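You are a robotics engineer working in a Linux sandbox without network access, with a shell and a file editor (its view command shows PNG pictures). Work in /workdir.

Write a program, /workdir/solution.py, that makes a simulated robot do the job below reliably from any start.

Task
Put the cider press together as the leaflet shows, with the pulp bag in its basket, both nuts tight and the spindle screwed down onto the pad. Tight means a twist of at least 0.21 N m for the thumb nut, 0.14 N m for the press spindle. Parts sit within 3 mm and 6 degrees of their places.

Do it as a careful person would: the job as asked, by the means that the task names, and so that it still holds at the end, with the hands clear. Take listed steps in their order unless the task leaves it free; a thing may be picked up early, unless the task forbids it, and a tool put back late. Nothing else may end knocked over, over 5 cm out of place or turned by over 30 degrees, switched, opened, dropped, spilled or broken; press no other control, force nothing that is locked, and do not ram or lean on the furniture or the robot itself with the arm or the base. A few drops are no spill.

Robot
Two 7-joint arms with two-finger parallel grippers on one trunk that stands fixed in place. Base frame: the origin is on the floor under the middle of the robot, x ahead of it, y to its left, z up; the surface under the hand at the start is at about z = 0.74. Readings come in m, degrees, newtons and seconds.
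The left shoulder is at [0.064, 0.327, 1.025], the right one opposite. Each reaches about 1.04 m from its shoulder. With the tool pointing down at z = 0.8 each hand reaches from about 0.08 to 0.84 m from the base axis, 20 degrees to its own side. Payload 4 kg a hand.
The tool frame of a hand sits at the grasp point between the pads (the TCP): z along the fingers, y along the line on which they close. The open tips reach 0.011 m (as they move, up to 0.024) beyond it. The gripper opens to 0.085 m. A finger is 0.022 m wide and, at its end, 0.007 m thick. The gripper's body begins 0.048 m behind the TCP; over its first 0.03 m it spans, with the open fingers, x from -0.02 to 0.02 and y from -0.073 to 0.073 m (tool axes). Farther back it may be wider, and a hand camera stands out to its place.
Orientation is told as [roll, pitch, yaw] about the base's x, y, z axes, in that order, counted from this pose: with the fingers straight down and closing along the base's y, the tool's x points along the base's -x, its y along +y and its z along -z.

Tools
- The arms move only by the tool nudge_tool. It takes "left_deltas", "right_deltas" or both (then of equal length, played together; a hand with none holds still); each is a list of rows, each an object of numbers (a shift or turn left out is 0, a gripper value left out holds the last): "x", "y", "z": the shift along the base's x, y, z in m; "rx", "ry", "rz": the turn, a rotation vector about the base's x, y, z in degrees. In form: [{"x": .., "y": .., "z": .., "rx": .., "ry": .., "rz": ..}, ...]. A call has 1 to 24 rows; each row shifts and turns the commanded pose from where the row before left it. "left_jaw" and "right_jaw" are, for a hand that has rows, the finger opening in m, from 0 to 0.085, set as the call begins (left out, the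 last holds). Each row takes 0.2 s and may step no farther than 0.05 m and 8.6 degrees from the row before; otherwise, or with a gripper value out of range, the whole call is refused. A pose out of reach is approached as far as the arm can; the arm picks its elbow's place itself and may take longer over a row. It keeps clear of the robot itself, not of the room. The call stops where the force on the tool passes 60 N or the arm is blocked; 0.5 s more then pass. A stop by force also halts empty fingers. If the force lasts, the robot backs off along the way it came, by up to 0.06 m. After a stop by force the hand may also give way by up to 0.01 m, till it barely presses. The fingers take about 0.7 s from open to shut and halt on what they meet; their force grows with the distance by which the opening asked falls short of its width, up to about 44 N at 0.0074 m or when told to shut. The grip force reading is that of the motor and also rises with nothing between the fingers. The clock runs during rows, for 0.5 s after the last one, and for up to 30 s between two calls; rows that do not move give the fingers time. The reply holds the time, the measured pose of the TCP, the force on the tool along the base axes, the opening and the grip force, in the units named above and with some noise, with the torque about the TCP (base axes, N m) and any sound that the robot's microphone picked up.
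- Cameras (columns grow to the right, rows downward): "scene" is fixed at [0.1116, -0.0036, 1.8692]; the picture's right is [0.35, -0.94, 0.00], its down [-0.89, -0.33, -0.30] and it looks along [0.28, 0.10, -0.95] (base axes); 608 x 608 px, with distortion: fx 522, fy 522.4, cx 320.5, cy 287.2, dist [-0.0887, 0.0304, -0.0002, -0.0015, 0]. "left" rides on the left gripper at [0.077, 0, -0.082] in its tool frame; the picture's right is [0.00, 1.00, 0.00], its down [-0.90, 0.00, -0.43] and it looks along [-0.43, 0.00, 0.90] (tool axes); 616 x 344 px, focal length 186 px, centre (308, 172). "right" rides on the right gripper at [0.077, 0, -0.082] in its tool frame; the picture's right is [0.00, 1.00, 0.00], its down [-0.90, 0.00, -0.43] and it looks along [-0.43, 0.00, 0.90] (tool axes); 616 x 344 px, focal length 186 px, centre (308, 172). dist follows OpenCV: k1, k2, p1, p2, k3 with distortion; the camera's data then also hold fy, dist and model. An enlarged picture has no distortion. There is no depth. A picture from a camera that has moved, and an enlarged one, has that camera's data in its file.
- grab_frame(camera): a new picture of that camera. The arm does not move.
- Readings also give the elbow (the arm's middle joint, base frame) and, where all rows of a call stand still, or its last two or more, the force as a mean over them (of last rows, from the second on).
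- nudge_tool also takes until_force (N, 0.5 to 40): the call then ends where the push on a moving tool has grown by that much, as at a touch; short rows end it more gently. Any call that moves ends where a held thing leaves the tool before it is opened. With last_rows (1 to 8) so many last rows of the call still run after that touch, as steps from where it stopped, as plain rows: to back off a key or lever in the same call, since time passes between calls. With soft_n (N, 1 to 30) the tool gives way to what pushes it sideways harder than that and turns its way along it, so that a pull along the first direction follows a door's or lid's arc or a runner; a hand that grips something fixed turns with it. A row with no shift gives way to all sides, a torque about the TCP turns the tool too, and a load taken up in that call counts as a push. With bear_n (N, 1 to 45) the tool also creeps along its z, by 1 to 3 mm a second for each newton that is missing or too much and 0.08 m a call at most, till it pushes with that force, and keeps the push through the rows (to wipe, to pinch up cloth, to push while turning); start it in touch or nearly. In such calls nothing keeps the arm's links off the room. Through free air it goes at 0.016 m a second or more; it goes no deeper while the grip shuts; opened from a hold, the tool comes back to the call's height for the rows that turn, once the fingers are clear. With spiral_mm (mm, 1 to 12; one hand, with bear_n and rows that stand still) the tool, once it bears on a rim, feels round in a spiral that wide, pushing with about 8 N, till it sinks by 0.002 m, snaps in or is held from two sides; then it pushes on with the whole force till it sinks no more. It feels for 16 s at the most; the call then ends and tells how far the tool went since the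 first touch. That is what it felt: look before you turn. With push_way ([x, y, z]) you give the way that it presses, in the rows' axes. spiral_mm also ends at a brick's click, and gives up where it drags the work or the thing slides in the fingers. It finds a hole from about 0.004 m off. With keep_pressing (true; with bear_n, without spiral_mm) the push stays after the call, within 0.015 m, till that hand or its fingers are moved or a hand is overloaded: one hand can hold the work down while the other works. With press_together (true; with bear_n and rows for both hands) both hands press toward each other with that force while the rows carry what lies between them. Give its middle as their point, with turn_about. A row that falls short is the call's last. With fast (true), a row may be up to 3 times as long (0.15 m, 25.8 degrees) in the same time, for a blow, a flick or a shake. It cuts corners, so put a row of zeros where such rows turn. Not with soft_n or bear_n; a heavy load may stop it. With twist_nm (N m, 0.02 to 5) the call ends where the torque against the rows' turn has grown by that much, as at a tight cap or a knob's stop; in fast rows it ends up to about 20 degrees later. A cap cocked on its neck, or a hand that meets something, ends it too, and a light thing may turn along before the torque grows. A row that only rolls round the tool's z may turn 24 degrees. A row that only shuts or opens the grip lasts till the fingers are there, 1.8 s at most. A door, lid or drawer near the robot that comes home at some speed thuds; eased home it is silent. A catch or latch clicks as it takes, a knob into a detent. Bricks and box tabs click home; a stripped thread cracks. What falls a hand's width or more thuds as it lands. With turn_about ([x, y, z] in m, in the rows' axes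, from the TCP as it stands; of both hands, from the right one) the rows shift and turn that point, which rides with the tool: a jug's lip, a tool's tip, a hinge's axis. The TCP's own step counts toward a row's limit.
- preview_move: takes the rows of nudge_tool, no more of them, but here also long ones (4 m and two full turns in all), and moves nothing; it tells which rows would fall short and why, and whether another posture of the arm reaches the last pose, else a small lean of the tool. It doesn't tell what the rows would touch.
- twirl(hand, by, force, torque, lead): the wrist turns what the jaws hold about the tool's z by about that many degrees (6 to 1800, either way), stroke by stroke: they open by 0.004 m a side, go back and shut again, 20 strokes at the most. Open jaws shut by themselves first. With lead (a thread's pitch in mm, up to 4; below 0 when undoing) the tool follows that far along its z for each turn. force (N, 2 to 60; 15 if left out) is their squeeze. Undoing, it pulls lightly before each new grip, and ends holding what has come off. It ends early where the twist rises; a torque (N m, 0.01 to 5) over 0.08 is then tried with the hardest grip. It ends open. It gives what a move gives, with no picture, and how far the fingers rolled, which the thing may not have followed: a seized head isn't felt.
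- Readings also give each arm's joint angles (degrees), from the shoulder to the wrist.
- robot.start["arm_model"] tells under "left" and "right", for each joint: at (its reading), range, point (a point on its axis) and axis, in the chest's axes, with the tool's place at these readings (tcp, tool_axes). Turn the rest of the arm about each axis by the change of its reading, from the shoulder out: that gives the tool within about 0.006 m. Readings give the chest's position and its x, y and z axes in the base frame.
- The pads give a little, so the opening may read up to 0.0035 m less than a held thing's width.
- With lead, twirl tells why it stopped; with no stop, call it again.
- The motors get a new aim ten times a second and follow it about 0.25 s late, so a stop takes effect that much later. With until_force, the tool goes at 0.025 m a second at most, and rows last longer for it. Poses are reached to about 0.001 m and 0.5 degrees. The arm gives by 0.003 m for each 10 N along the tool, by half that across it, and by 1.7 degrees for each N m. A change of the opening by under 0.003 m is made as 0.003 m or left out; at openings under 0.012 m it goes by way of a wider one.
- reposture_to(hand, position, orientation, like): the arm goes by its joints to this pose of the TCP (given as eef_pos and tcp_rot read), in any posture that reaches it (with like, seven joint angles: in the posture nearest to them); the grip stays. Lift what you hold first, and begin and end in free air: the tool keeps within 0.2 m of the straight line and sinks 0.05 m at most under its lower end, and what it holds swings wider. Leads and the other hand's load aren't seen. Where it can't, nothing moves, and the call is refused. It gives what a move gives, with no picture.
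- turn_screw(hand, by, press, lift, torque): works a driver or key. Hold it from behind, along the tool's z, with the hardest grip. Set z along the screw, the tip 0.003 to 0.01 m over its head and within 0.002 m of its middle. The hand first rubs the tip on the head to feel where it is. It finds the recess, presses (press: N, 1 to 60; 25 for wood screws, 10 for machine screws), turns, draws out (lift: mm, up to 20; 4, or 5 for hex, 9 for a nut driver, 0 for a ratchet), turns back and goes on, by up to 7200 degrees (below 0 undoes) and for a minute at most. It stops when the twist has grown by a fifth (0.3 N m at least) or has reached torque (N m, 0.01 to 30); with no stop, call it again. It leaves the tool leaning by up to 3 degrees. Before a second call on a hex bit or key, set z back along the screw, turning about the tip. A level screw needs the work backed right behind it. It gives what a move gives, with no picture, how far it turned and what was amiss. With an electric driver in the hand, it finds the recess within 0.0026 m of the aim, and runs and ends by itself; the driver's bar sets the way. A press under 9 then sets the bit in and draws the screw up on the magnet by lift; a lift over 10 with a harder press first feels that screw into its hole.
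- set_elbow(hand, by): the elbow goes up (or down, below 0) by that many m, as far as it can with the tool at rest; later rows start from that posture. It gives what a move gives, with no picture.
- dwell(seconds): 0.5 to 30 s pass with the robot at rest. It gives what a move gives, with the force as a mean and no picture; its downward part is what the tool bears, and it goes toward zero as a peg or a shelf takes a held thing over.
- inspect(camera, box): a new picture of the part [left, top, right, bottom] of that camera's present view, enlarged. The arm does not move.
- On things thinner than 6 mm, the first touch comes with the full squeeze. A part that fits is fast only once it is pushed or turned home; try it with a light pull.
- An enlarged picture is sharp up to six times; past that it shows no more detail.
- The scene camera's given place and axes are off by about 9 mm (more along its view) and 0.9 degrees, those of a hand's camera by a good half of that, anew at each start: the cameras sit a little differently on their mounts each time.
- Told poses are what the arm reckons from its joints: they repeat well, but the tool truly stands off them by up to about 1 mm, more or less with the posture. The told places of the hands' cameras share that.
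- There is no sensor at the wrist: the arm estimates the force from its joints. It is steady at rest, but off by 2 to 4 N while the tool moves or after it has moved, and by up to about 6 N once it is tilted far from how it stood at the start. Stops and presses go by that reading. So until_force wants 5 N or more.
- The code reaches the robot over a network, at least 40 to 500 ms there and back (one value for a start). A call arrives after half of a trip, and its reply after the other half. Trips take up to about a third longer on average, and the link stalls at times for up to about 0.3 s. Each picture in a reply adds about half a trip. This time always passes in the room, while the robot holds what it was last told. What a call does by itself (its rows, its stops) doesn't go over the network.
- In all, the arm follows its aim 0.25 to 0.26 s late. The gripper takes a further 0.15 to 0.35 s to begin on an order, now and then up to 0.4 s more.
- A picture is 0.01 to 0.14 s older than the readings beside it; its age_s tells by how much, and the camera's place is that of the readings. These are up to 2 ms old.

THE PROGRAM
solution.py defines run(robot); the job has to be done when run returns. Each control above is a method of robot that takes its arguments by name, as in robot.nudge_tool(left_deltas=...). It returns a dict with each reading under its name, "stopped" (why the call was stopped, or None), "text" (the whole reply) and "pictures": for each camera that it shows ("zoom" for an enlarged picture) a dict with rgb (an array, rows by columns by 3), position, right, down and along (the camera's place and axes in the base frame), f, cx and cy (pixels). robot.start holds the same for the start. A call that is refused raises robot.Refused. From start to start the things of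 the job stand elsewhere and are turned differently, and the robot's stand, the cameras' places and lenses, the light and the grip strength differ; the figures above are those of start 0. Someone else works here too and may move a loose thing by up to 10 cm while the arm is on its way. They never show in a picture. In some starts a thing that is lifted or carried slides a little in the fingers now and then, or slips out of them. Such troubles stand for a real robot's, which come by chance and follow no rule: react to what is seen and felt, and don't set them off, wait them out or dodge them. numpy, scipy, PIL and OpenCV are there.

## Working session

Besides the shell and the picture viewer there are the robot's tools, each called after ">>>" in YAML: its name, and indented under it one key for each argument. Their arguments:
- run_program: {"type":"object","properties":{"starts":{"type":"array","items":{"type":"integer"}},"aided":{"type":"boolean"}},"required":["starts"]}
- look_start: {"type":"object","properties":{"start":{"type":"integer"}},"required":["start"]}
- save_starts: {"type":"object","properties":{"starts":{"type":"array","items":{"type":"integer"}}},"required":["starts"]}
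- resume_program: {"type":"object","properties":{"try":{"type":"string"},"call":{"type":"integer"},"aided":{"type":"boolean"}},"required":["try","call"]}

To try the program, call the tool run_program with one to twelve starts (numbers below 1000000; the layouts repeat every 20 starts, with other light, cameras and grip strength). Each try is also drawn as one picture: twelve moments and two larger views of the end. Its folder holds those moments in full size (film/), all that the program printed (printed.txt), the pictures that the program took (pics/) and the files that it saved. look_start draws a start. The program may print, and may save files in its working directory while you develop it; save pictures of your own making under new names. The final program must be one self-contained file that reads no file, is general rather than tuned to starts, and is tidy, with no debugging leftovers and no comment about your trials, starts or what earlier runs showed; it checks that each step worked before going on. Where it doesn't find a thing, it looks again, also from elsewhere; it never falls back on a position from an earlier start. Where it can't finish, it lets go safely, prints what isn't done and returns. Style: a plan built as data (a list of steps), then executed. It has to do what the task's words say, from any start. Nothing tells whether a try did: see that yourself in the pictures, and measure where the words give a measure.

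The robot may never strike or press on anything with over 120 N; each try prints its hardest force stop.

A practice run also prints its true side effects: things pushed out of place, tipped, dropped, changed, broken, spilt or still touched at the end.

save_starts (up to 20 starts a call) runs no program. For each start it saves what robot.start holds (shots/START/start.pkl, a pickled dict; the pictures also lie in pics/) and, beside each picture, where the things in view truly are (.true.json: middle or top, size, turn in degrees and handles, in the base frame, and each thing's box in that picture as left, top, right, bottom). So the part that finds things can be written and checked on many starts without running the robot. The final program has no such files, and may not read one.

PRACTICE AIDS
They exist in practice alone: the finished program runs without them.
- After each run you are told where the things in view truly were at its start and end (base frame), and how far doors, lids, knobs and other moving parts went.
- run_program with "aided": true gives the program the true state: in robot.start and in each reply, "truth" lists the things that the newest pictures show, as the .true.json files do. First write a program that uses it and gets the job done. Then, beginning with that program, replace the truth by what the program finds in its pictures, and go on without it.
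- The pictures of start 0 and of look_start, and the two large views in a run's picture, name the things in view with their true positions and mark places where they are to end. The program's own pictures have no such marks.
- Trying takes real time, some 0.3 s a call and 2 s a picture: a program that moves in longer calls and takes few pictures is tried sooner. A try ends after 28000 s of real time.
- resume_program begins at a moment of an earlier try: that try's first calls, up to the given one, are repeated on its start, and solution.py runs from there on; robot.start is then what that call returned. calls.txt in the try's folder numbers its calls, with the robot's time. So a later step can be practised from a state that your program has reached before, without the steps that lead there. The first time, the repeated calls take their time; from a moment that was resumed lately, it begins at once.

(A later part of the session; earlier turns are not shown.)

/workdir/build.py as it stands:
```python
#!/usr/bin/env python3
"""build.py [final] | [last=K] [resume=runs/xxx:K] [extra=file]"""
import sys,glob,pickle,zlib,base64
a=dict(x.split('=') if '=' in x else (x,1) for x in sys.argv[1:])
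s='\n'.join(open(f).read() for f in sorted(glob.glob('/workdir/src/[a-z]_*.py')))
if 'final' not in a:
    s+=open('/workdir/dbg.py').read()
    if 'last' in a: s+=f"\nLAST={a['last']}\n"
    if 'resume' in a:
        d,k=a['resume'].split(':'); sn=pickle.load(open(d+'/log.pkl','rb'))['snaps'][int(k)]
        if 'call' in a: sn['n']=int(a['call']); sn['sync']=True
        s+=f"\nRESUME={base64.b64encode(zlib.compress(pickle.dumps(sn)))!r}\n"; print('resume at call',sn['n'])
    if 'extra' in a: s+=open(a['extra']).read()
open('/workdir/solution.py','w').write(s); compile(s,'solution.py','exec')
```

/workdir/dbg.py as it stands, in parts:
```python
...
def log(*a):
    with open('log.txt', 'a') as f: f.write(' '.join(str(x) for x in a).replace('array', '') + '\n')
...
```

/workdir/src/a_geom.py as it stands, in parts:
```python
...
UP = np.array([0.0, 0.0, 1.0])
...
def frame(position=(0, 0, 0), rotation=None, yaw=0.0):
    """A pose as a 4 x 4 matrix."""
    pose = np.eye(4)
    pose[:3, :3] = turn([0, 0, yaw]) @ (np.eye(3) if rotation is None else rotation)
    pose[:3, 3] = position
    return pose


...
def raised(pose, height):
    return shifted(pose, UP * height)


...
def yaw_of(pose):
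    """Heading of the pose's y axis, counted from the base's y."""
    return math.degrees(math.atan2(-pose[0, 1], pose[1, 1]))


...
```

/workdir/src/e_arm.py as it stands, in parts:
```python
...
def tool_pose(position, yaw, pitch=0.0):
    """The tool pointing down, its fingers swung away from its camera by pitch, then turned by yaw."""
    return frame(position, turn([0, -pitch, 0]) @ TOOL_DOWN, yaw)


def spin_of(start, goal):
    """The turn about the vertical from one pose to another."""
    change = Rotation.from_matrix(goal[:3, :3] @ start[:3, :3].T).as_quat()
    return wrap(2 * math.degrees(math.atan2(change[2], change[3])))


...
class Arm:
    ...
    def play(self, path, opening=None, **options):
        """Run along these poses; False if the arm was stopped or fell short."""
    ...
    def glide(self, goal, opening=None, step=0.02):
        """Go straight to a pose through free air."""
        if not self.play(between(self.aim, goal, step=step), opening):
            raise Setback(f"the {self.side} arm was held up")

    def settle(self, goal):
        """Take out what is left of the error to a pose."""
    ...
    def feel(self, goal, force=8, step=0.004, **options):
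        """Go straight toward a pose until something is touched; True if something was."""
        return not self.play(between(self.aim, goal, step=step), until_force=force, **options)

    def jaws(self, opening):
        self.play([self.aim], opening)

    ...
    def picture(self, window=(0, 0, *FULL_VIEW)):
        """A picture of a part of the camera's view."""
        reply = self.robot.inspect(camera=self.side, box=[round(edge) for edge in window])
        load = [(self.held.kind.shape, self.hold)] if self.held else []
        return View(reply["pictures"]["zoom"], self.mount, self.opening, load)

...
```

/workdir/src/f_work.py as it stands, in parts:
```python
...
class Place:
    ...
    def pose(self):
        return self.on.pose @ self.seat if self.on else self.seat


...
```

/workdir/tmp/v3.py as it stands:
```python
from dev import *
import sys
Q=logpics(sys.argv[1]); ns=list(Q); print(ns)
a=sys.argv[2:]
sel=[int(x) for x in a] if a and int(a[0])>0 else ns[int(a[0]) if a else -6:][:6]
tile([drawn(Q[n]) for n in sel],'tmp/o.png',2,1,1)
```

View /workdir/tmp/o.png

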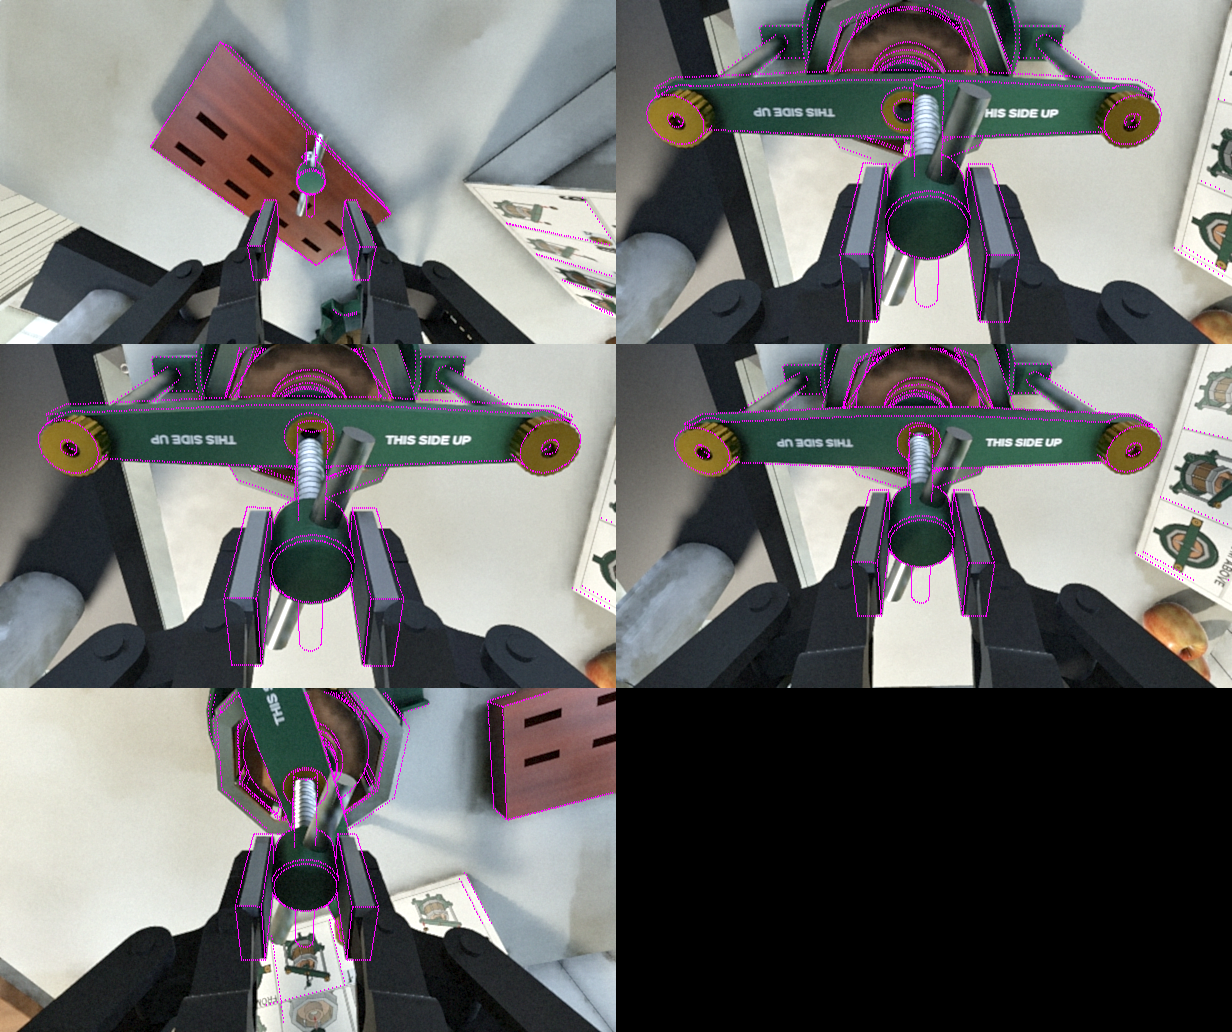

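```bash
cd /workdir && ls runs | tail -4 && grep '^#5[12]' runs/018_start4/log.txt | cut -c1-220 | tail -8
cat > tmp/x4.py <<'EOF'
def st(): return [(t['centre'], t['yaw'], t['tilt']) for t in STATE['truth'] if t['name'] in ('press base', 'pressure pad', 'cross beam', 'pressing plate')]
def extra(job):
    arm = job.arms[0]; R = arm.robot
    def tz():
        r = R.r.dwell(seconds=1); STATE['n'] += 1
        return r['left_wrist_torque'][2]
    for k in range(40):
        if arm.joints[6] > 90:
            top = tool_pose([0.3972, -0.047, arm.pose[2, 3]], yaw_of(arm.aim))
            arm.jaws(0.042); arm.glide(raised(top, 0.024))
            arm.play([frame(top[:3, 3] + UP * 0.024, top[:3, :3], a) for a in np.arange(1, 25) * 7.5])
            start = frame(top[:3, 3], top[:3, :3], 180)
            arm.feel(start); arm.settle(start); arm.jaws(0.0)
        s0 = arm.aim
        step = 7.5 if arm.pose[2, 3] > 0.9845 else 2.5
        path = [frame(s0[:3, 3] - UP * 0.004 * a / 360, s0[:3, :3], -a) for a in np.arange(1, 25 if step < 5 else 9) * step]
        ok = arm.play(path, twist_nm=0.22)
        log('turned', spin_of(s0, arm.pose), tz())
        if not ok and arm.pose[2, 3] < 0.985: break
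    y0 = yaw_of(arm.pose)
    for k in range(24):
        arm.play([arm.aim @ frame(yaw=2.0 if k < 12 else 3.0)])
        t0 = arm.torque[2]; t = tz()
        if k % 6 == 5: arm.picture((150, 100, 466, 290))
        log('ANG', round(yaw_of(arm.aim) - y0, 1), round(yaw_of(arm.pose) - y0, 1), t0, t, arm.opening, st() if k % 6 == 5 else '')
EOF
grep -n 'twist' runs/018_start4/log.txt | tail -1 | cut -c1-30; sed -n '512,518p' runs/018_start4/calls.txt; ./build.py resume=runs/012_start4:14 call=514 extra=tmp/x4.py
```

```text
015_start4
016_start4
017_start4
018_start4
#512 nudge_ l deltas=1r[0.0,-0.3,0.6,-0.1,0.1,-0.2] t=1118.5 p=[396.6 -46.5 989. ] e=[0. 0.6 0.2][0.1 -0.1 0.5] F=[-1 0 0] Tz=0.09 w=41.6 q=[64 30 27 79 -13 74 -174]
#513 nudge_ l deltas=1r[0.0,0.0,0.0,0.0,0.0,0.0] jaw=0.0 t=1119.9 p=[396.4 -46.8 989.1] e=[-0.2 0.3 0.3][0.1 -0.1 0.5] F=[-2 0 1] Tz=0.13 w=25.0 q=[64 30 27 79 -13 74 -174]
#514 nudge_ l deltas=24r[0.0,0.0,-2.0,0.0,-0.0,-180.0] twist_nm=0.12 t=1122.5 p=[397. -46.5 988.7] e=[0.4 0.6 1.9][-0.1 -0. 142.9] F=[0 0 0] Tz=0.23 w=25.0 q=[59 29 18 79 -9 73 -140] STOP=stopped in row 6 (left hand): th
#516 nudge_ l deltas=1r[0.0,0.0,0.0,0.0,0.0,0.0] jaw=0.042 t=1125.7 p=[397. -46.4 988.7] e=[0. 0.1 0. ][0. 0. 0.] F=[-1 -1 0] Tz=0.27 w=41.6 q=[59 29 18 79 -9 73 -140]
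#517 nudge_ l deltas=2r[0.0,0.0,24.0,0.0,0.0,0.0] jaw=0.042 t=1126.6 p=[397. -46.2 1013.5] e=[0. 0.3 0.8][-0.1 -0.1 0. ] F=[-1 -1 -2] Tz=0.06 w=41.6 q=[59 28 18 76 -8 77 -140]
#518 nudge_ l deltas=23r[0.0,0.0,0.0,0.0,0.0,179.9] t=1129.8 p=[396.6 -45.7 1012.6] e=[-0.4 0.8 -0.1][0.3 -0.4 -100.9] F=[0 0 -1] Tz=0.1 w=41.6 q=[84 67 115 77 -71 117 -175]
#519 nudge_ l deltas=13r[0.4,-0.8,-23.9,-0.2,0.3,100.9] until_force=8 t=1130.6 p=[396.7 -44.4 1011.7] e=[-0.3 2.1 23. ][0.2 -0.3 -100.3] F=[-1 0 -1] Tz=0.18 w=41.6 q=[84 68 115 78 -71 117 -175]
#520 nudge_ l deltas=11r[0.2,-1.7,-18.4,-0.1,0.2,80.2] t=1131.3 p=[396.8 -43.9 1011.9] e=[-0.1 2.2 18.6][0.1 -0.2 -79.8] F=[0 0 -1] Tz=0.11 w=41.6 q=[84 67 115 78 -71 117 -176]
49:#514 nudge_ l deltas=24r[0.
512 1118.5 s nudge_tool
513 1119.9 s nudge_tool
514 1122.5 s nudge_tool
515 1124.1 s dwell
516 1125.7 s nudge_tool
517 1126.6 s nudge_tool
518 1129.8 s nudge_tool
resume at call 514
```

>>> resume_program:
  try: "runs/018_start4"
  call: 514
  aided: true

```text
start 4: the program ran to its end; ended at 1271 s after 85 calls; force stops 0; side effects: cp screw is still touched; picture: runs/019_start4/film.png
truly, at the start (base frame, m): press base middle [0.397, -0.035, 0.831], turned 179.0 degrees; pocket ring middle [0.341, 0.22, 0.752], turned -82.0 degrees; stave middle [0.475, 0.375, 0.792], turned -91.0 degrees; stave middle [0.474, 0.309, 0.792], turned -91.0 degrees; stave middle [0.474, 0.243, 0.792], turned -91.0 degrees; stave middle [0.473, 0.177, 0.792], turned -91.0 degrees; stave middle [0.52, 0.375, 0.792], turned -91.0 degrees; stave middle [0.519, 0.309, 0.792], turned -91.0 degrees; stave middle [0.519, 0.243, 0.792], turned -91.0 degrees; stave middle [0.518, 0.177, 0.792], turned -91.0 degrees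; top hoop middle [0.388, -0.29, 0.75], turned 79.0 degrees; pulp bag middle [0.333, 0.401, 0.784], turned -51.0 degrees; pressing plate middle [0.338, -0.518, 0.755], turned -56.0 degrees; pressure pad middle [0.639, -0.162, 0.748], turned 69.0 degrees; cross beam middle [0.529, -0.312, 0.748], turned -81.0 degrees; thumb nut middle [0.62, -0.306, 0.747], turned -24.0 degrees
truly, at the end (base frame, m): press base middle [0.397, -0.035, 0.831], turned 178.0 degrees; pocket ring middle [0.397, -0.046, 0.788], turned -91.0 degrees; stave middle [0.447, -0.026, 0.826], turned -69.0 degrees; stave middle [0.418, 0.004, 0.826], turned -24.0 degrees; stave middle [0.378, 0.004, 0.826], turned -159.0 degrees; stave middle [0.347, -0.025, 0.826], turned -114.0 degrees; stave middle [0.346, -0.065, 0.826], turned -68.0 degrees; stave middle [0.375, -0.095, 0.826], turned -24.0 degrees; stave middle [0.417, -0.096, 0.826], turned -159.0 degrees; stave middle [0.447, -0.067, 0.826], turned -113.0 degrees; top hoop middle [0.396, -0.045, 0.864], turned 134.0 degrees; pulp bag middle [0.396, -0.046, 0.826], turned -113.0 degrees; pressing plate middle [0.397, -0.048, 0.863], turned 17.0 degrees; pressure pad middle [0.396, -0.048, 0.88], turned 83.0 degrees; cross beam middle [0.397, -0.047, 0.904], turned 178.0 degrees; thumb nut middle [0.515, -0.049, 0.919], turned 107.0 degrees
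```

```bash
cd /workdir && ./L 019_start4 | cut -c1-230; ./py tmp/v3.py 019_start4 -4
```

```text
#515 nudge_ l deltas=8r[0.0,0.0,-0.7,-0.0,0.0,-60.0] twist_nm=0.22 t=1124.7 p=[398.2 -46.5 987.9] e=[1.4 -0.1 -0.1][-0.1 -0.1 0.1] F=[1 -1 -1] Tz=0.19 w=25.0 q7=-85
turned -59.899825467119115 0.22
#517 nudge_ l deltas=8r[0.0,0.0,-0.7,0.0,0.0,-60.0] twist_nm=0.22 t=1128.5 p=[398.5 -47.7 987.2] e=[1.7 -1.3 -0.2][-0.2 -0.2 0.1] F=[2 -2 -1] Tz=0.2 w=25.0 q7=-31
turned -59.900000000000034 0.2
#519 nudge_ l deltas=8r[0.0,0.0,-0.7,0.0,-0.0,-60.0] twist_nm=0.22 t=1132.2 p=[397.7 -48.4 986.7] e=[0.9 -2. 0. ][-0.4 -0.1 0.1] F=[2 -4 0] Tz=0.13 w=25.0 q7=23
turned -59.90000000000006 0.13
#521 nudge_ l deltas=8r[0.0,0.0,-0.7,0.0,-0.0,-60.0] twist_nm=0.22 t=1137.1 p=[396.3 -48.2 986. ] e=[-0.5 -1.8 -0. ][-0.2 0.1 -0. ] F=[0 -3 -1] Tz=0.11 w=25.0 q7=76
turned -60.00000000000006 0.11
#523 nudge_ l deltas=8r[0.0,0.0,-0.7,-0.0,-0.0,-60.0] twist_nm=0.22 t=1141.7 p=[396.2 -47. 985.3] e=[-0.6 -0.6 -0.1][-0.1 0.1 0.2] F=[-3 -2 1] Tz=0.16 w=25.0 q7=128
turned -59.80008726650698 0.16
#530 nudge_ l deltas=8r[0.0,0.0,-0.7,0.0,0.0,-60.0] twist_nm=0.22 t=1157.7 p=[397.4 -47.4 984.3] e=[0.2 -0.4 -0.3][0.1 0.1 0.3] F=[-1 -1 0] Tz=0.29 w=25.0 q7=22
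turned -59.70026180058413 0.28
#532 nudge_ l deltas=24r[0.0,0.0,-0.7,0.0,0.0,-60.0] twist_nm=0.22 t=1164.6 p=[397.6 -47.6 983.6] e=[0.4 -0.6 -0.4][0.1 -0. 0.3] F=[0 0 0] Tz=0.21 w=25.0 q7=75
turned -59.700261800584144 0.21
#534 nudge_ l deltas=24r[0.0,0.0,-0.7,0.0,0.0,-60.0] twist_nm=0.22 t=1172.1 p=[397.4 -47.5 983. ] e=[0.2 -0.5 -0.3][-0. -0.1 0.5] F=[-1 -1 0] Tz=0.08 w=25.0 q7=127
turned -59.50034906709104 0.09
#542 nudge_ l deltas=24r[0.0,0.0,-0.7,-0.0,-0.0,-60.0] twist_nm=0.22 t=1191.3 p=[397.5 -47.5 982.8] e=[0.6 -0.3 1. ][-0.1 -0.1 0.2] F=[-2 0 0] Tz=0.13 w=25.0 q7=22
turned -59.84055852249156 0.09
#544 nudge_ l deltas=24r[0.0,0.0,-0.7,-0.0,0.0,-60.0] twist_nm=0.22 t=1201.4 p=[397.4 -47.4 982.4] e=[0.5 -0.2 1.3][-0.1 0. 0.2] F=[2 -2 -2] Tz=0.11 w=25.0 q7=75
turned -59.84055852249162 0.11
#546 nudge_ l deltas=24r[0.0,0.0,-0.7,0.0,0.0,-60.0] twist_nm=0.22 t=1211.7 p=[397.1 -47.6 981.4] e=[0.2 -0.4 1. ][-0.1 -0.1 0.8] F=[-1 0 -1] Tz=0.08 w=25.0 q7=127 STOP=stopped in row 24 (left hand): the torque grew by the amount 
turned -59.2406981482287 0.06
ANG -2.0 -1.8 0.14 0.14 0.025 
ANG -4.0 -3.9 0.26 0.26 0.025 
ANG -6.0 -5.9 0.24 0.23 0.025 
ANG -8.0 -7.7 0.17 0.19 0.025 
ANG -10.0 -10.0 0.23 0.23 0.025 
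ANG -12.0 -12.1 0.15 0.14 0.025 [([0.397, -0.035, 0.831], 178.0, 0), ([0.397, -0.048, 0.863], 17.0, 0), ([0.396, -0.048, 0.88], 83.0, 0), ([0.397, -0.047, 0.904], 178.0, 0)]
ANG -14.0 -13.9 0.14 0.14 0.025 
ANG -16.0 -15.7 0.16 0.15 0.025 
ANG -18.0 -17.8 0.24 0.23 0.025 
ANG -20.0 -20.0 0.25 0.25 0.025 
ANG -22.0 -21.8 0.22 0.22 0.025 
ANG -24.0 -23.9 0.23 0.24 0.025 [([0.397, -0.035, 0.831], 178.0, 0), ([0.397, -0.048, 0.863], 17.0, 0), ([0.396, -0.048, 0.88], 83.0, 0), ([0.397, -0.047, 0.904], 178.0, 0)]
ANG -27.0 -26.7 0.18 0.18 0.025 
ANG -30.0 -29.9 0.21 0.21 0.025 
ANG -33.0 -32.7 0.18 0.18 0.025 
ANG -36.0 -35.7 0.24 0.23 0.025 
ANG -39.0 -39.0 0.04 0.01 0.025 
ANG -42.0 -41.9 0.2 0.19 0.025 [([0.397, -0.035, 0.831], 178.0, 0), ([0.397, -0.048, 0.863], 17.0, 0), ([0.396, -0.048, 0.88], 83.0, 0), ([0.397, -0.047, 0.904], 178.0, 0)]
ANG -45.0 -44.8 0.18 0.17 0.025 
ANG -48.0 -47.9 0.19 0.18 0.025 
ANG -51.0 -51.0 0.22 0.2 0.025 
ANG -54.0 -54.0 0.17 0.17 0.025 
ANG -57.0 -56.7 0.07 0.06 0.025 
ANG -60.0 -59.7 0.07 0.05 0.025 [([0.397, -0.035, 0.831], 178.0, 0), ([0.397, -0.048, 0.863], 17.0, 0), ([0.396, -0.048, 0.88], 83.0, 0), ([0.397, -0.047, 0.904], 178.0, 0)]
[560, 573, 586, 599]
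```

View /workdir/tmp/o.png

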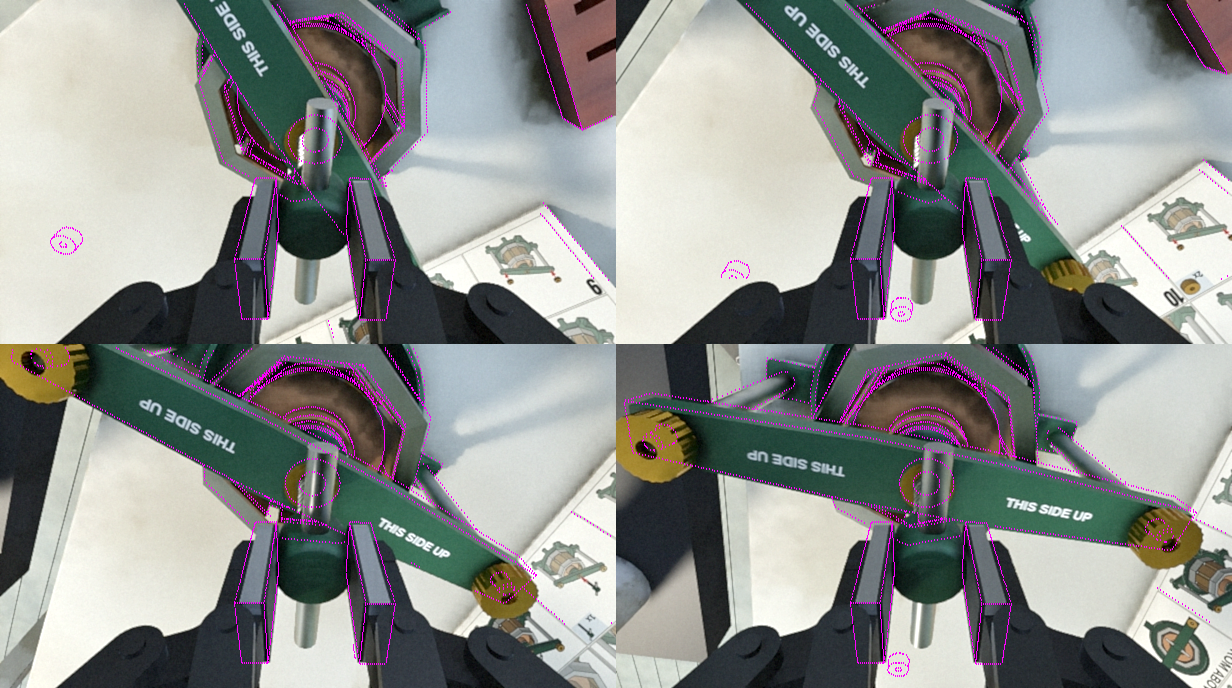

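```bash
cd /workdir && ls && wc -l src/*.py && cat src/a_geom.py src/b_parts.py
```

```text
L
body.py
build.py
calib_sift.py
dbg.py
dev.py
explib.py
explib2.py
mont.py
pics
py
runs
shots
show.py
solution.py
src
start0
tmp
  143 src/a_geom.py
  210 src/b_parts.py
  225 src/c_view.py
  214 src/d_find.py
  274 src/e_arm.py
  320 src/f_work.py
   26 src/g_plan.py
 1412 total
import copy
import dataclasses
import functools
import itertools
import math

import cv2
import numpy as np
from scipy.spatial.transform import Rotation

# ---------------------------------------------------------------- geometry

TABLE = 0.74
UP = np.array([0.0, 0.0, 1.0])
TOOL_DOWN = np.diag([-1.0, 1.0, -1.0])


def turn(vector):
    """Rotation matrix of a rotation vector in degrees."""
    return Rotation.from_rotvec(np.asarray(vector, float), degrees=True).as_matrix()


def rotvec(matrix):
    return Rotation.from_matrix(matrix).as_rotvec(degrees=True)


def wrap(angle, period=360.0):
    return (angle + period / 2) % period - period / 2


def unit(vector):
    return vector / np.linalg.norm(vector, axis=-1, keepdims=True).clip(1e-12)


def frame(position=(0, 0, 0), rotation=None, yaw=0.0):
    """A pose as a 4 x 4 matrix."""
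    pose = np.eye(4)
    pose[:3, :3] = turn([0, 0, yaw]) @ (np.eye(3) if rotation is None else rotation)
    pose[:3, 3] = position
    return pose


def inverse(pose):
    return frame(-pose[:3, :3].T @ pose[:3, 3], pose[:3, :3].T)


def apply(pose, points):
    return np.asarray(points, float) @ pose[:3, :3].T + pose[:3, 3]


def shifted(pose, shift):
    return frame(pose[:3, 3] + shift, pose[:3, :3])


def raised(pose, height):
    return shifted(pose, UP * height)


def at_height(pose, z):
    return raised(pose, z - pose[2, 3])


def yaw_of(pose):
    """Heading of the pose's y axis, counted from the base's y."""
    return math.degrees(math.atan2(-pose[0, 1], pose[1, 1]))


def lean_of(pose):
    """Angle between the pose's z axis and the vertical line."""
    return math.degrees(math.acos(min(1.0, abs(pose[2, 2]))))


def apart(a, b):
    """Level distance between two poses."""
    return float(np.linalg.norm(a[:2, 3] - b[:2, 3]))


def lathe(profile, sides=32, at=(0, 0), flats=False):
    """Faces of a turned shape; the profile (radius, z in mm) runs anticlockwise."""
    angles = np.arange(sides + 1) * 2 * math.pi / sides
    grow = 1 / math.cos(math.pi / sides) if flats else 1.0
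    rings = [np.c_[at[0] + grow * r * np.cos(angles), at[1] + grow * r * np.sin(angles),
                   np.full(sides + 1, z)] / 1000 for r, z in profile]
    return [np.array([a[k], a[k + 1], b[k + 1], b[k]])
            for a, b in zip(rings, rings[1:]) for k in range(sides)]


def rod(radius, low, high, sides=20, at=(0, 0)):
    return lathe([(0, low), (radius, low), (radius, high), (0, high)], sides, at)


def prism(outline, low, high):
    """Faces of an upright prism on a convex anticlockwise outline (mm)."""
    bottom, top = (np.c_[np.array(outline, float), np.full(len(outline), z)] / 1000 for z in (low, high))
    walls = [np.array([bottom[k - 1], bottom[k], top[k], top[k - 1]]) for k in range(len(outline))]
    return walls + [top, bottom[::-1]]


def box(x, y, z):
    return prism([(x[0], y[0]), (x[1], y[0]), (x[1], y[1]), (x[0], y[1])], *z)


def moved(faces, pose):
    return [apply(pose, face) for face in faces]


class Shape:
    """A mesh: its triangles hide things, its creases and outlines are matched to pictures."""

    def __init__(self, faces, blank=(), lines=(), behind_fingers=True):
        self.behind_fingers = behind_fingers
        edges, triangles = {}, []
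        for face, traced in [(f, True) for f in faces] + [(f, False) for f in blank]:
            normal = np.cross(face - face[0], np.roll(face, -1, 0) - face[0]).sum(0)
            if np.linalg.norm(normal) < 1e-10:
                continue
            triangles += [face[[0, k, k + 1]] for k in range(1, len(face) - 1)]
            keys = [tuple(np.rint(p * 1e5).astype(int)) for p in face]
            for a, b in zip(keys, keys[1:] + keys[:1]):
                if traced and a != b:
                    edges.setdefault((min(a, b), max(a, b)), []).append(unit(normal))
        self.triangles = np.array(triangles)
        ends = [np.array(key) / 1e5 for key in edges] + [np.array(line) for line, _ in lines]
        normals = [(n[0], n[-1]) for n in edges.values()] + [(n, n) for _, n in lines]
        self.ends = np.array(ends).reshape(-1, 2, 3)
        self.normals = np.array(normals, float).reshape(-1, 2, 3)
        self.crease = (self.normals[:, 0] * self.normals[:, 1]).sum(1) < 0.8
        self.crease |= np.array([len(n) == 1 for n in edges.values()] + [True] * len(lines), bool)
        points = self.triangles.reshape(-1, 3)
        self.low, self.high = points.min(0), points.max(0)

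    def dots(self, spacing):
        """Points all over the surface."""
        count = math.ceil(np.linalg.norm(self.triangles - np.roll(self.triangles, 1, 1), axis=2).max() / spacing)
        shares = np.array([(a, b, count - a - b) for a in range(count + 1) for b in range(count + 1 - a)]) / count
        points = np.einsum("sk,tki->sti", shares, self.triangles).reshape(-1, 3)
        points = np.concatenate([self.triangles.reshape(-1, 3), points])
        return points[np.unique(np.floor(points / spacing), axis=0, return_index=True)[1]]

    def corners(self):
        return np.array([[x, y, z] for x in (self.low[0], self.high[0])
                         for y in (self.low[1], self.high[1]) for z in (self.low[2], self.high[2])])

# ---------------------------------------------------------------- the parts (mm, z from the underside)

def loop(points, normal=UP):
    """Lines drawn round a flat outline."""
    points = np.asarray(points, float) / 1000
    return [((points[k - 1], points[k]), normal) for k in range(len(points))]


def circle(radius, z, at=(0, 0), sides=24):
    angles = np.arange(sides) * 2 * math.pi / sides
    return loop(np.c_[at[0] + radius * np.cos(angles), at[1] + radius * np.sin(angles), np.full(sides, z)])


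def rectangle(x, y, z):
    return loop([(x[0], y[0], z), (x[1], y[0], z), (x[1], y[1], z), (x[0], y[1], z)])


def base_shape(floor=36, rim=50, boss=42, post=118.3, shoulder=157, arm=29, outer=92, inner=88, flat=43.2):
    wall = [f for f in lathe([(outer - 3, floor), (outer, rim), (inner, rim), (inner - 4, floor)], 24)]
    wall = [f for f in wall if not (f[:, 1].mean() < 0 and abs(f[:, 0].mean()) < 0.015)]
    faces = lathe([(flat + 1.3, boss - 3), (flat, boss), (0, boss)], 8, flats=True)
    lines = []
    blank = wall + rod(outer - 3, floor - 6, floor, 24) + box((-15, 15), (-114, -85), (floor - 4, rim - 0.5))
    for radius in (outer, inner):
        lines += [line for line in circle(radius, rim) if line[0][0][1] + line[0][1][1] > -0.172]
    for side in (-1, 1):
        at = (side * post, 0)
        faces += lathe([(7, arm), (7, shoulder), (4, shoulder), (4, 181), (3, 182), (0, 182)], 16, at)
        blank += box(sorted((side * 85, side * 134)), (-15, 15), (arm - 8, arm))
        corners = [(side * 96, -15, arm), (side * 134, -15, arm), (side * 134, 15, arm), (side * 96, 15, arm)]
        lines += loop(corners)[1:] + loop([(side * 14.5, -92, rim), (side * 14.5, -114, rim)])[1:]
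    return Shape(faces, blank, lines)


def ring_shape():
    lines = []
    for k in range(8):
        place = frame(yaw=22.5 + 45 * k)
        lines += [(apply(place, line), n) for line, n in rectangle((48, 60), (-18, 18), 24)]
    return Shape(lathe([(45.5, 0), (62.5, 0), (62.5, 24), (45.5, 24), (45.5, 0)], 8, flats=True), lines=lines)


def hoop_shape(lip=49.6, outer=62.5, top=21, under=18, skirt=65.5, waist=6):
    seen = lathe([(skirt, 0), (outer, waist), (outer, top), (lip, top), (lip, under)], 8, flats=True)
    return Shape(seen, lathe([(lip, under), (59.5, under), (59.5, waist), (skirt, 0)], 8, flats=True))


def stave_shape(bevel=0.7, run=1.5):
    body = [(16.5 - bevel, 4.5 - bevel, 0), (16.5, 4.5, run), (16.5, 4.5, 92 - run), (16.5 - bevel, 4.5 - bevel, 92)]
    rings = [np.array([(-x, -y, z), (x, -y, z), (x, y, z), (-x, y, z)]) / 1000 for x, y, z in body]
    walls = [np.array([a[k - 1], a[k], b[k], b[k - 1]]) for a, b in zip(rings, rings[1:]) for k in range(4)]
    return Shape(walls + [rings[-1], rings[0][::-1]])


def bag_shape(body=40.3, shoulder=60, neck=7, top=63, crown=10.8):
    return Shape(lathe([(body - 3, 0), (body, 8), (body, shoulder - 6), (body - 7, shoulder + 3)], 24)
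                 + lathe([(neck, top + 8), (crown, 88), (0, 88)], 16),
                 lathe([(body - 7, shoulder + 3), (neck, top), (neck, top + 8)], 24))


def beam_shape(waist=30, end=12, hole=118.3, bush=13, bore=6.3):
    half = [(waist, -17), (134, -end), (134, end), (waist, 17)]
    lines = circle(bush, 16) + circle(bore, 16) + circle(4.7, 16, (hole, 0)) + circle(4.7, 16, (-hole, 0))
    return Shape(prism(half + [(-x, -y) for x, y in half], 0, 16), lines=lines)


def spindle_shape(shaft=5.8, neck=64, top=85, head=12.3, bar=75, thick=4, half=40):
    across = frame([0, 0, bar / 1000], turn([0, 90, 0]))
    return Shape(lathe([(0, 0), (shaft - 1, 0), (shaft, 1), (shaft, neck), (head, neck), (head, top - 1),
                        (head - 1, top), (0, top)], 20) + moved(rod(thick, -half, half, 14), across))


def rack_shape(top=27, half=135.5, near=-47, far=92, hole=72):
    return Shape(box((-half, half), (near, far), (0, top)), lines=rectangle((-6.6, 6.6), (hole - 6.6, hole + 6.6), top))


def pad_shape(under=7, spigot=16):
    return Shape(lathe([(0, 0), (spigot, 0), (spigot, under), (22, under), (22, 15), (21, 16), (0, 16)]), lines=circle(8, 16))


def plate_shape():
    return Shape(lathe([(17, 0), (44, 0), (46, 2), (46, 12), (25, 12), (25, 30), (17, 30), (17, 0)]))


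def nut_shape():
    return Shape(lathe([(4, 0), (14.3, 0), (14.3, 14), (4, 14), (4, 0)], 24))


def leaflet_shape():
    slope = frame(rotation=turn([0, -60, 0]))
    rules = [((8, y, 0), (272, y, 0)) for y in range(-200, 201, 100)]
    rules += [((x, -200, 0), (x, 200, 0)) for x in range(96, 273, 88)]
    lines = [line for line, _ in rectangle((0, 320), (-210, 210), 0)[1:]] + list(np.array(rules) / 1000)
    strips = [face for x in range(0, 320, 10) for face in box((x, x + 10), (-210, 210), (-1, 0))[4:5]]
    return Shape([], moved(strips, slope), [(apply(slope, line), slope[:3, 2]) for line in lines])


def apple_shape():
    return Shape(lathe([(0, 0), (25, 3), (39, 22), (41, 42), (35, 63), (18, 76), (0, 80)], 16))


def reach_of_tips(opening):
    """How far the finger tips stand beyond the TCP at this opening."""
    return math.sqrt(0.0575 ** 2 - (opening / 2 - 0.0055) ** 2) - 0.0332


def pads_shape(opening, half=11, thick=7.2, short=1.5, length=37.5, inner=0):
    gap, tip = 500 * opening + inner, 1000 * reach_of_tips(opening)
    return Shape([face for y in ((gap, gap + thick), (-gap - thick, -gap))
                  for face in box((-half, half), y, (tip - length, tip - short))], behind_fingers=False)


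@functools.lru_cache(None)
def fingers(opening):
    """The gripper in its own frame, a little larger than it is."""
    gap, tip = 500 * opening, 1000 * reach_of_tips(opening)
    faces = box((-22, 22), (-40, 40), (-120, -48))
    for side in (-1, 1):
        for x, y, z in (((-12, 12), (gap - 0.7, gap + 8.5), (tip - 39, tip)),
                        ((-9, 9), (gap + 6, gap + 16), (tip - 45, tip - 4)),
                        ((-21, 21), (gap, gap + 22), (tip - 60, tip - 36)),
                        ((-21, 21), (gap, 75), (-80, tip - 52))):
            faces += box(x, sorted((side * y[0], side * y[1])), z)
    return Shape([], faces)


@functools.lru_cache(None)
def hand_dots(opening):
    """Points on the fingers' ends, and on the rest of the hand with its camera and wrist."""
    gap, tip = 500 * opening, 1000 * reach_of_tips(opening)
    ends, rest = [], box((-21, 21), (-42, 42), (-78, -48)) + rod(46, -300, -78, 12) + box((40, 112), (-24, 24), (-125, -68))
    for side in (-1, 1):
        for faces, x, y, z in ((ends, 11, (gap, gap + 7.5), (tip - 38, tip)),
                               (ends, 8, (gap + 7, gap + 13), (tip - 38, tip - 9)),
                               (rest, 20, (gap, gap + 22), (tip - 55, tip - 38)),
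                               (rest, 20, (gap, gap + 32), (tip - 70, tip - 47)),
                               (rest, 20, (gap, 62 + gap / 4), (-95, tip - 70))):
            faces += box((-x, x), sorted((side * y[0], side * y[1])), z)
    return Shape([], ends).dots(0.004), Shape([], rest).dots(0.012)


@dataclasses.dataclass
class Grip:
    """A way to take a thing between the fingers (mm, in the thing's frame)."""
    point: tuple
    across: tuple                       # the line on which the fingers close
    width: float
    opening: float                      # on the way to it and from it
    depth: float                        # how far the fingers reach down past the point
    pitches: tuple = (0, 8, -8, 16, -16, 24, -24)


@dataclasses.dataclass(eq=False)
class Kind:
    """A sort of thing: what it looks like, how it may lie on the table and how it is taken."""
    name: str
    shape: Shape
    period: float                       # the turn after which it looks the same; 0 if it is round
    cues: tuple                         # weights of paint and of edges in the search for it
    paint: tuple = None                 # hue, its spread and the saturation; None for dark grey
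    painted: Shape = None               # the portion that has the paint, if it is not the whole
    grips: tuple = ()
    rests: tuple = (np.eye(4),)         # upright first, then the ways in which it may lie
    lying_grips: tuple = ()
    stands: tuple = ((0.013, 0.011, -0.006), (0, 0, 0))     # from where the hand looks at its place (tool axes)

    def dots(self):
        return self.shape.dots(0.012)

    def turns(self):
        """The turns about its axis that leave it the same."""
        return [frame(yaw=yaw) for yaw in np.arange(0, 360, self.period or 15)]


X_AXIS, Y_AXIS, Z_AXIS = np.eye(3)
GREEN = (148, 42, 0.26)
FLAT = turn([0, 0, 22.5]) @ X_AXIS      # the direction of an octagon's first flat
TILTS = (45, -45, 52, -52, 38, -38, 58, -58)
POCKETS = Shape([face for k in range(8) for face in moved(box((49, 59), (-17, 17), (0, 24)), frame(yaw=22.5 + 45 * k))])

BASE = Kind("press base", base_shape(), 360, (0.75, 0.75), GREEN)
RACK = Kind("rack", rack_shape(), 360, (0.7, 0.7), (10, 15, 0.35))
LEAFLET = Kind("leaflet", leaflet_shape(), 360, (0, 1.7))
APPLE = Kind("apple", apple_shape(), 0, (1.5, 0), (28, 30, 0.5))
RING = Kind("pocket ring", ring_shape(), 45, (2, 1), None, POCKETS,
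            [Grip(54 * FLAT + 24 * UP, FLAT, 17, 32, 14)])
STAVE = Kind("stave", stave_shape(), 180, (0.8, 0.8), (38, 12, 0.35), None,
             [Grip((0, 0, 92), Y_AXIS, 9, 22, 22)])
HOOP = Kind("top hoop", hoop_shape(), 45, (0, 2), None, None,
            [Grip(56 * FLAT + 21 * UP, FLAT, 13, 28, 11)])
BAG = Kind("pulp bag", bag_shape(), 0, (1, 1), (39, 12, 0.16), None,
           [Grip((0, 0, 88), Y_AXIS, 19, 38, 16)])
PLATE = Kind("pressing plate", plate_shape(), 0, (0.67, 0.67), (28, 9, 0.33), None,
             [Grip((0, 0, 30), Y_AXIS, 50, 62, 14)])
PAD = Kind("pressure pad", pad_shape(), 0, (0.62, 0.62), GREEN, None,
           [Grip((0, 0, 16), Y_AXIS, 44, 58, 7.5)])
BEAM = Kind("cross beam", beam_shape(), 180, (0.67, 0.67), GREEN, None,
            [Grip((0, 0, 16), Y_AXIS, 34, 50, 13)], stands=((0.025, 0.045, 0), (0.015, -0.045, 0)))
NUT = Kind("thumb nut", nut_shape(), 0, (0.52, 0.52), (50, 12, 0.6), None,
           [Grip((0, 0, 14), Y_AXIS, 28.6, 44, 10.5)])
SPINDLE = Kind("spindle", spindle_shape(), 180, (1, 1), GREEN, Shape(rod(12.3, 64, 85)),
               [Grip((0, 0, 85), Y_AXIS, 24.6, 42, 17)],
               (np.eye(4), frame([0, 0.074, 0.0048], turn([84.5, 0, 0]))),
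               [Grip((0, 0, 32), X_AXIS, 11.6, 24, 10, TILTS)]
               + [Grip((0, 0, z), X_AXIS, 11.6, 22, 10) for z in (48, 30, 14)]
               + [Grip((x, 0, 75), Z_AXIS, 8, 20, 10) for x in (28, -28)])

RACK_SLOTS = [frame([x, y, 0.006]) for y in (-0.0225, 0.0225) for x in (-0.099, -0.033, 0.033, 0.099)]
RACK_HOLE = frame([0, 0.072, 0.006])
```

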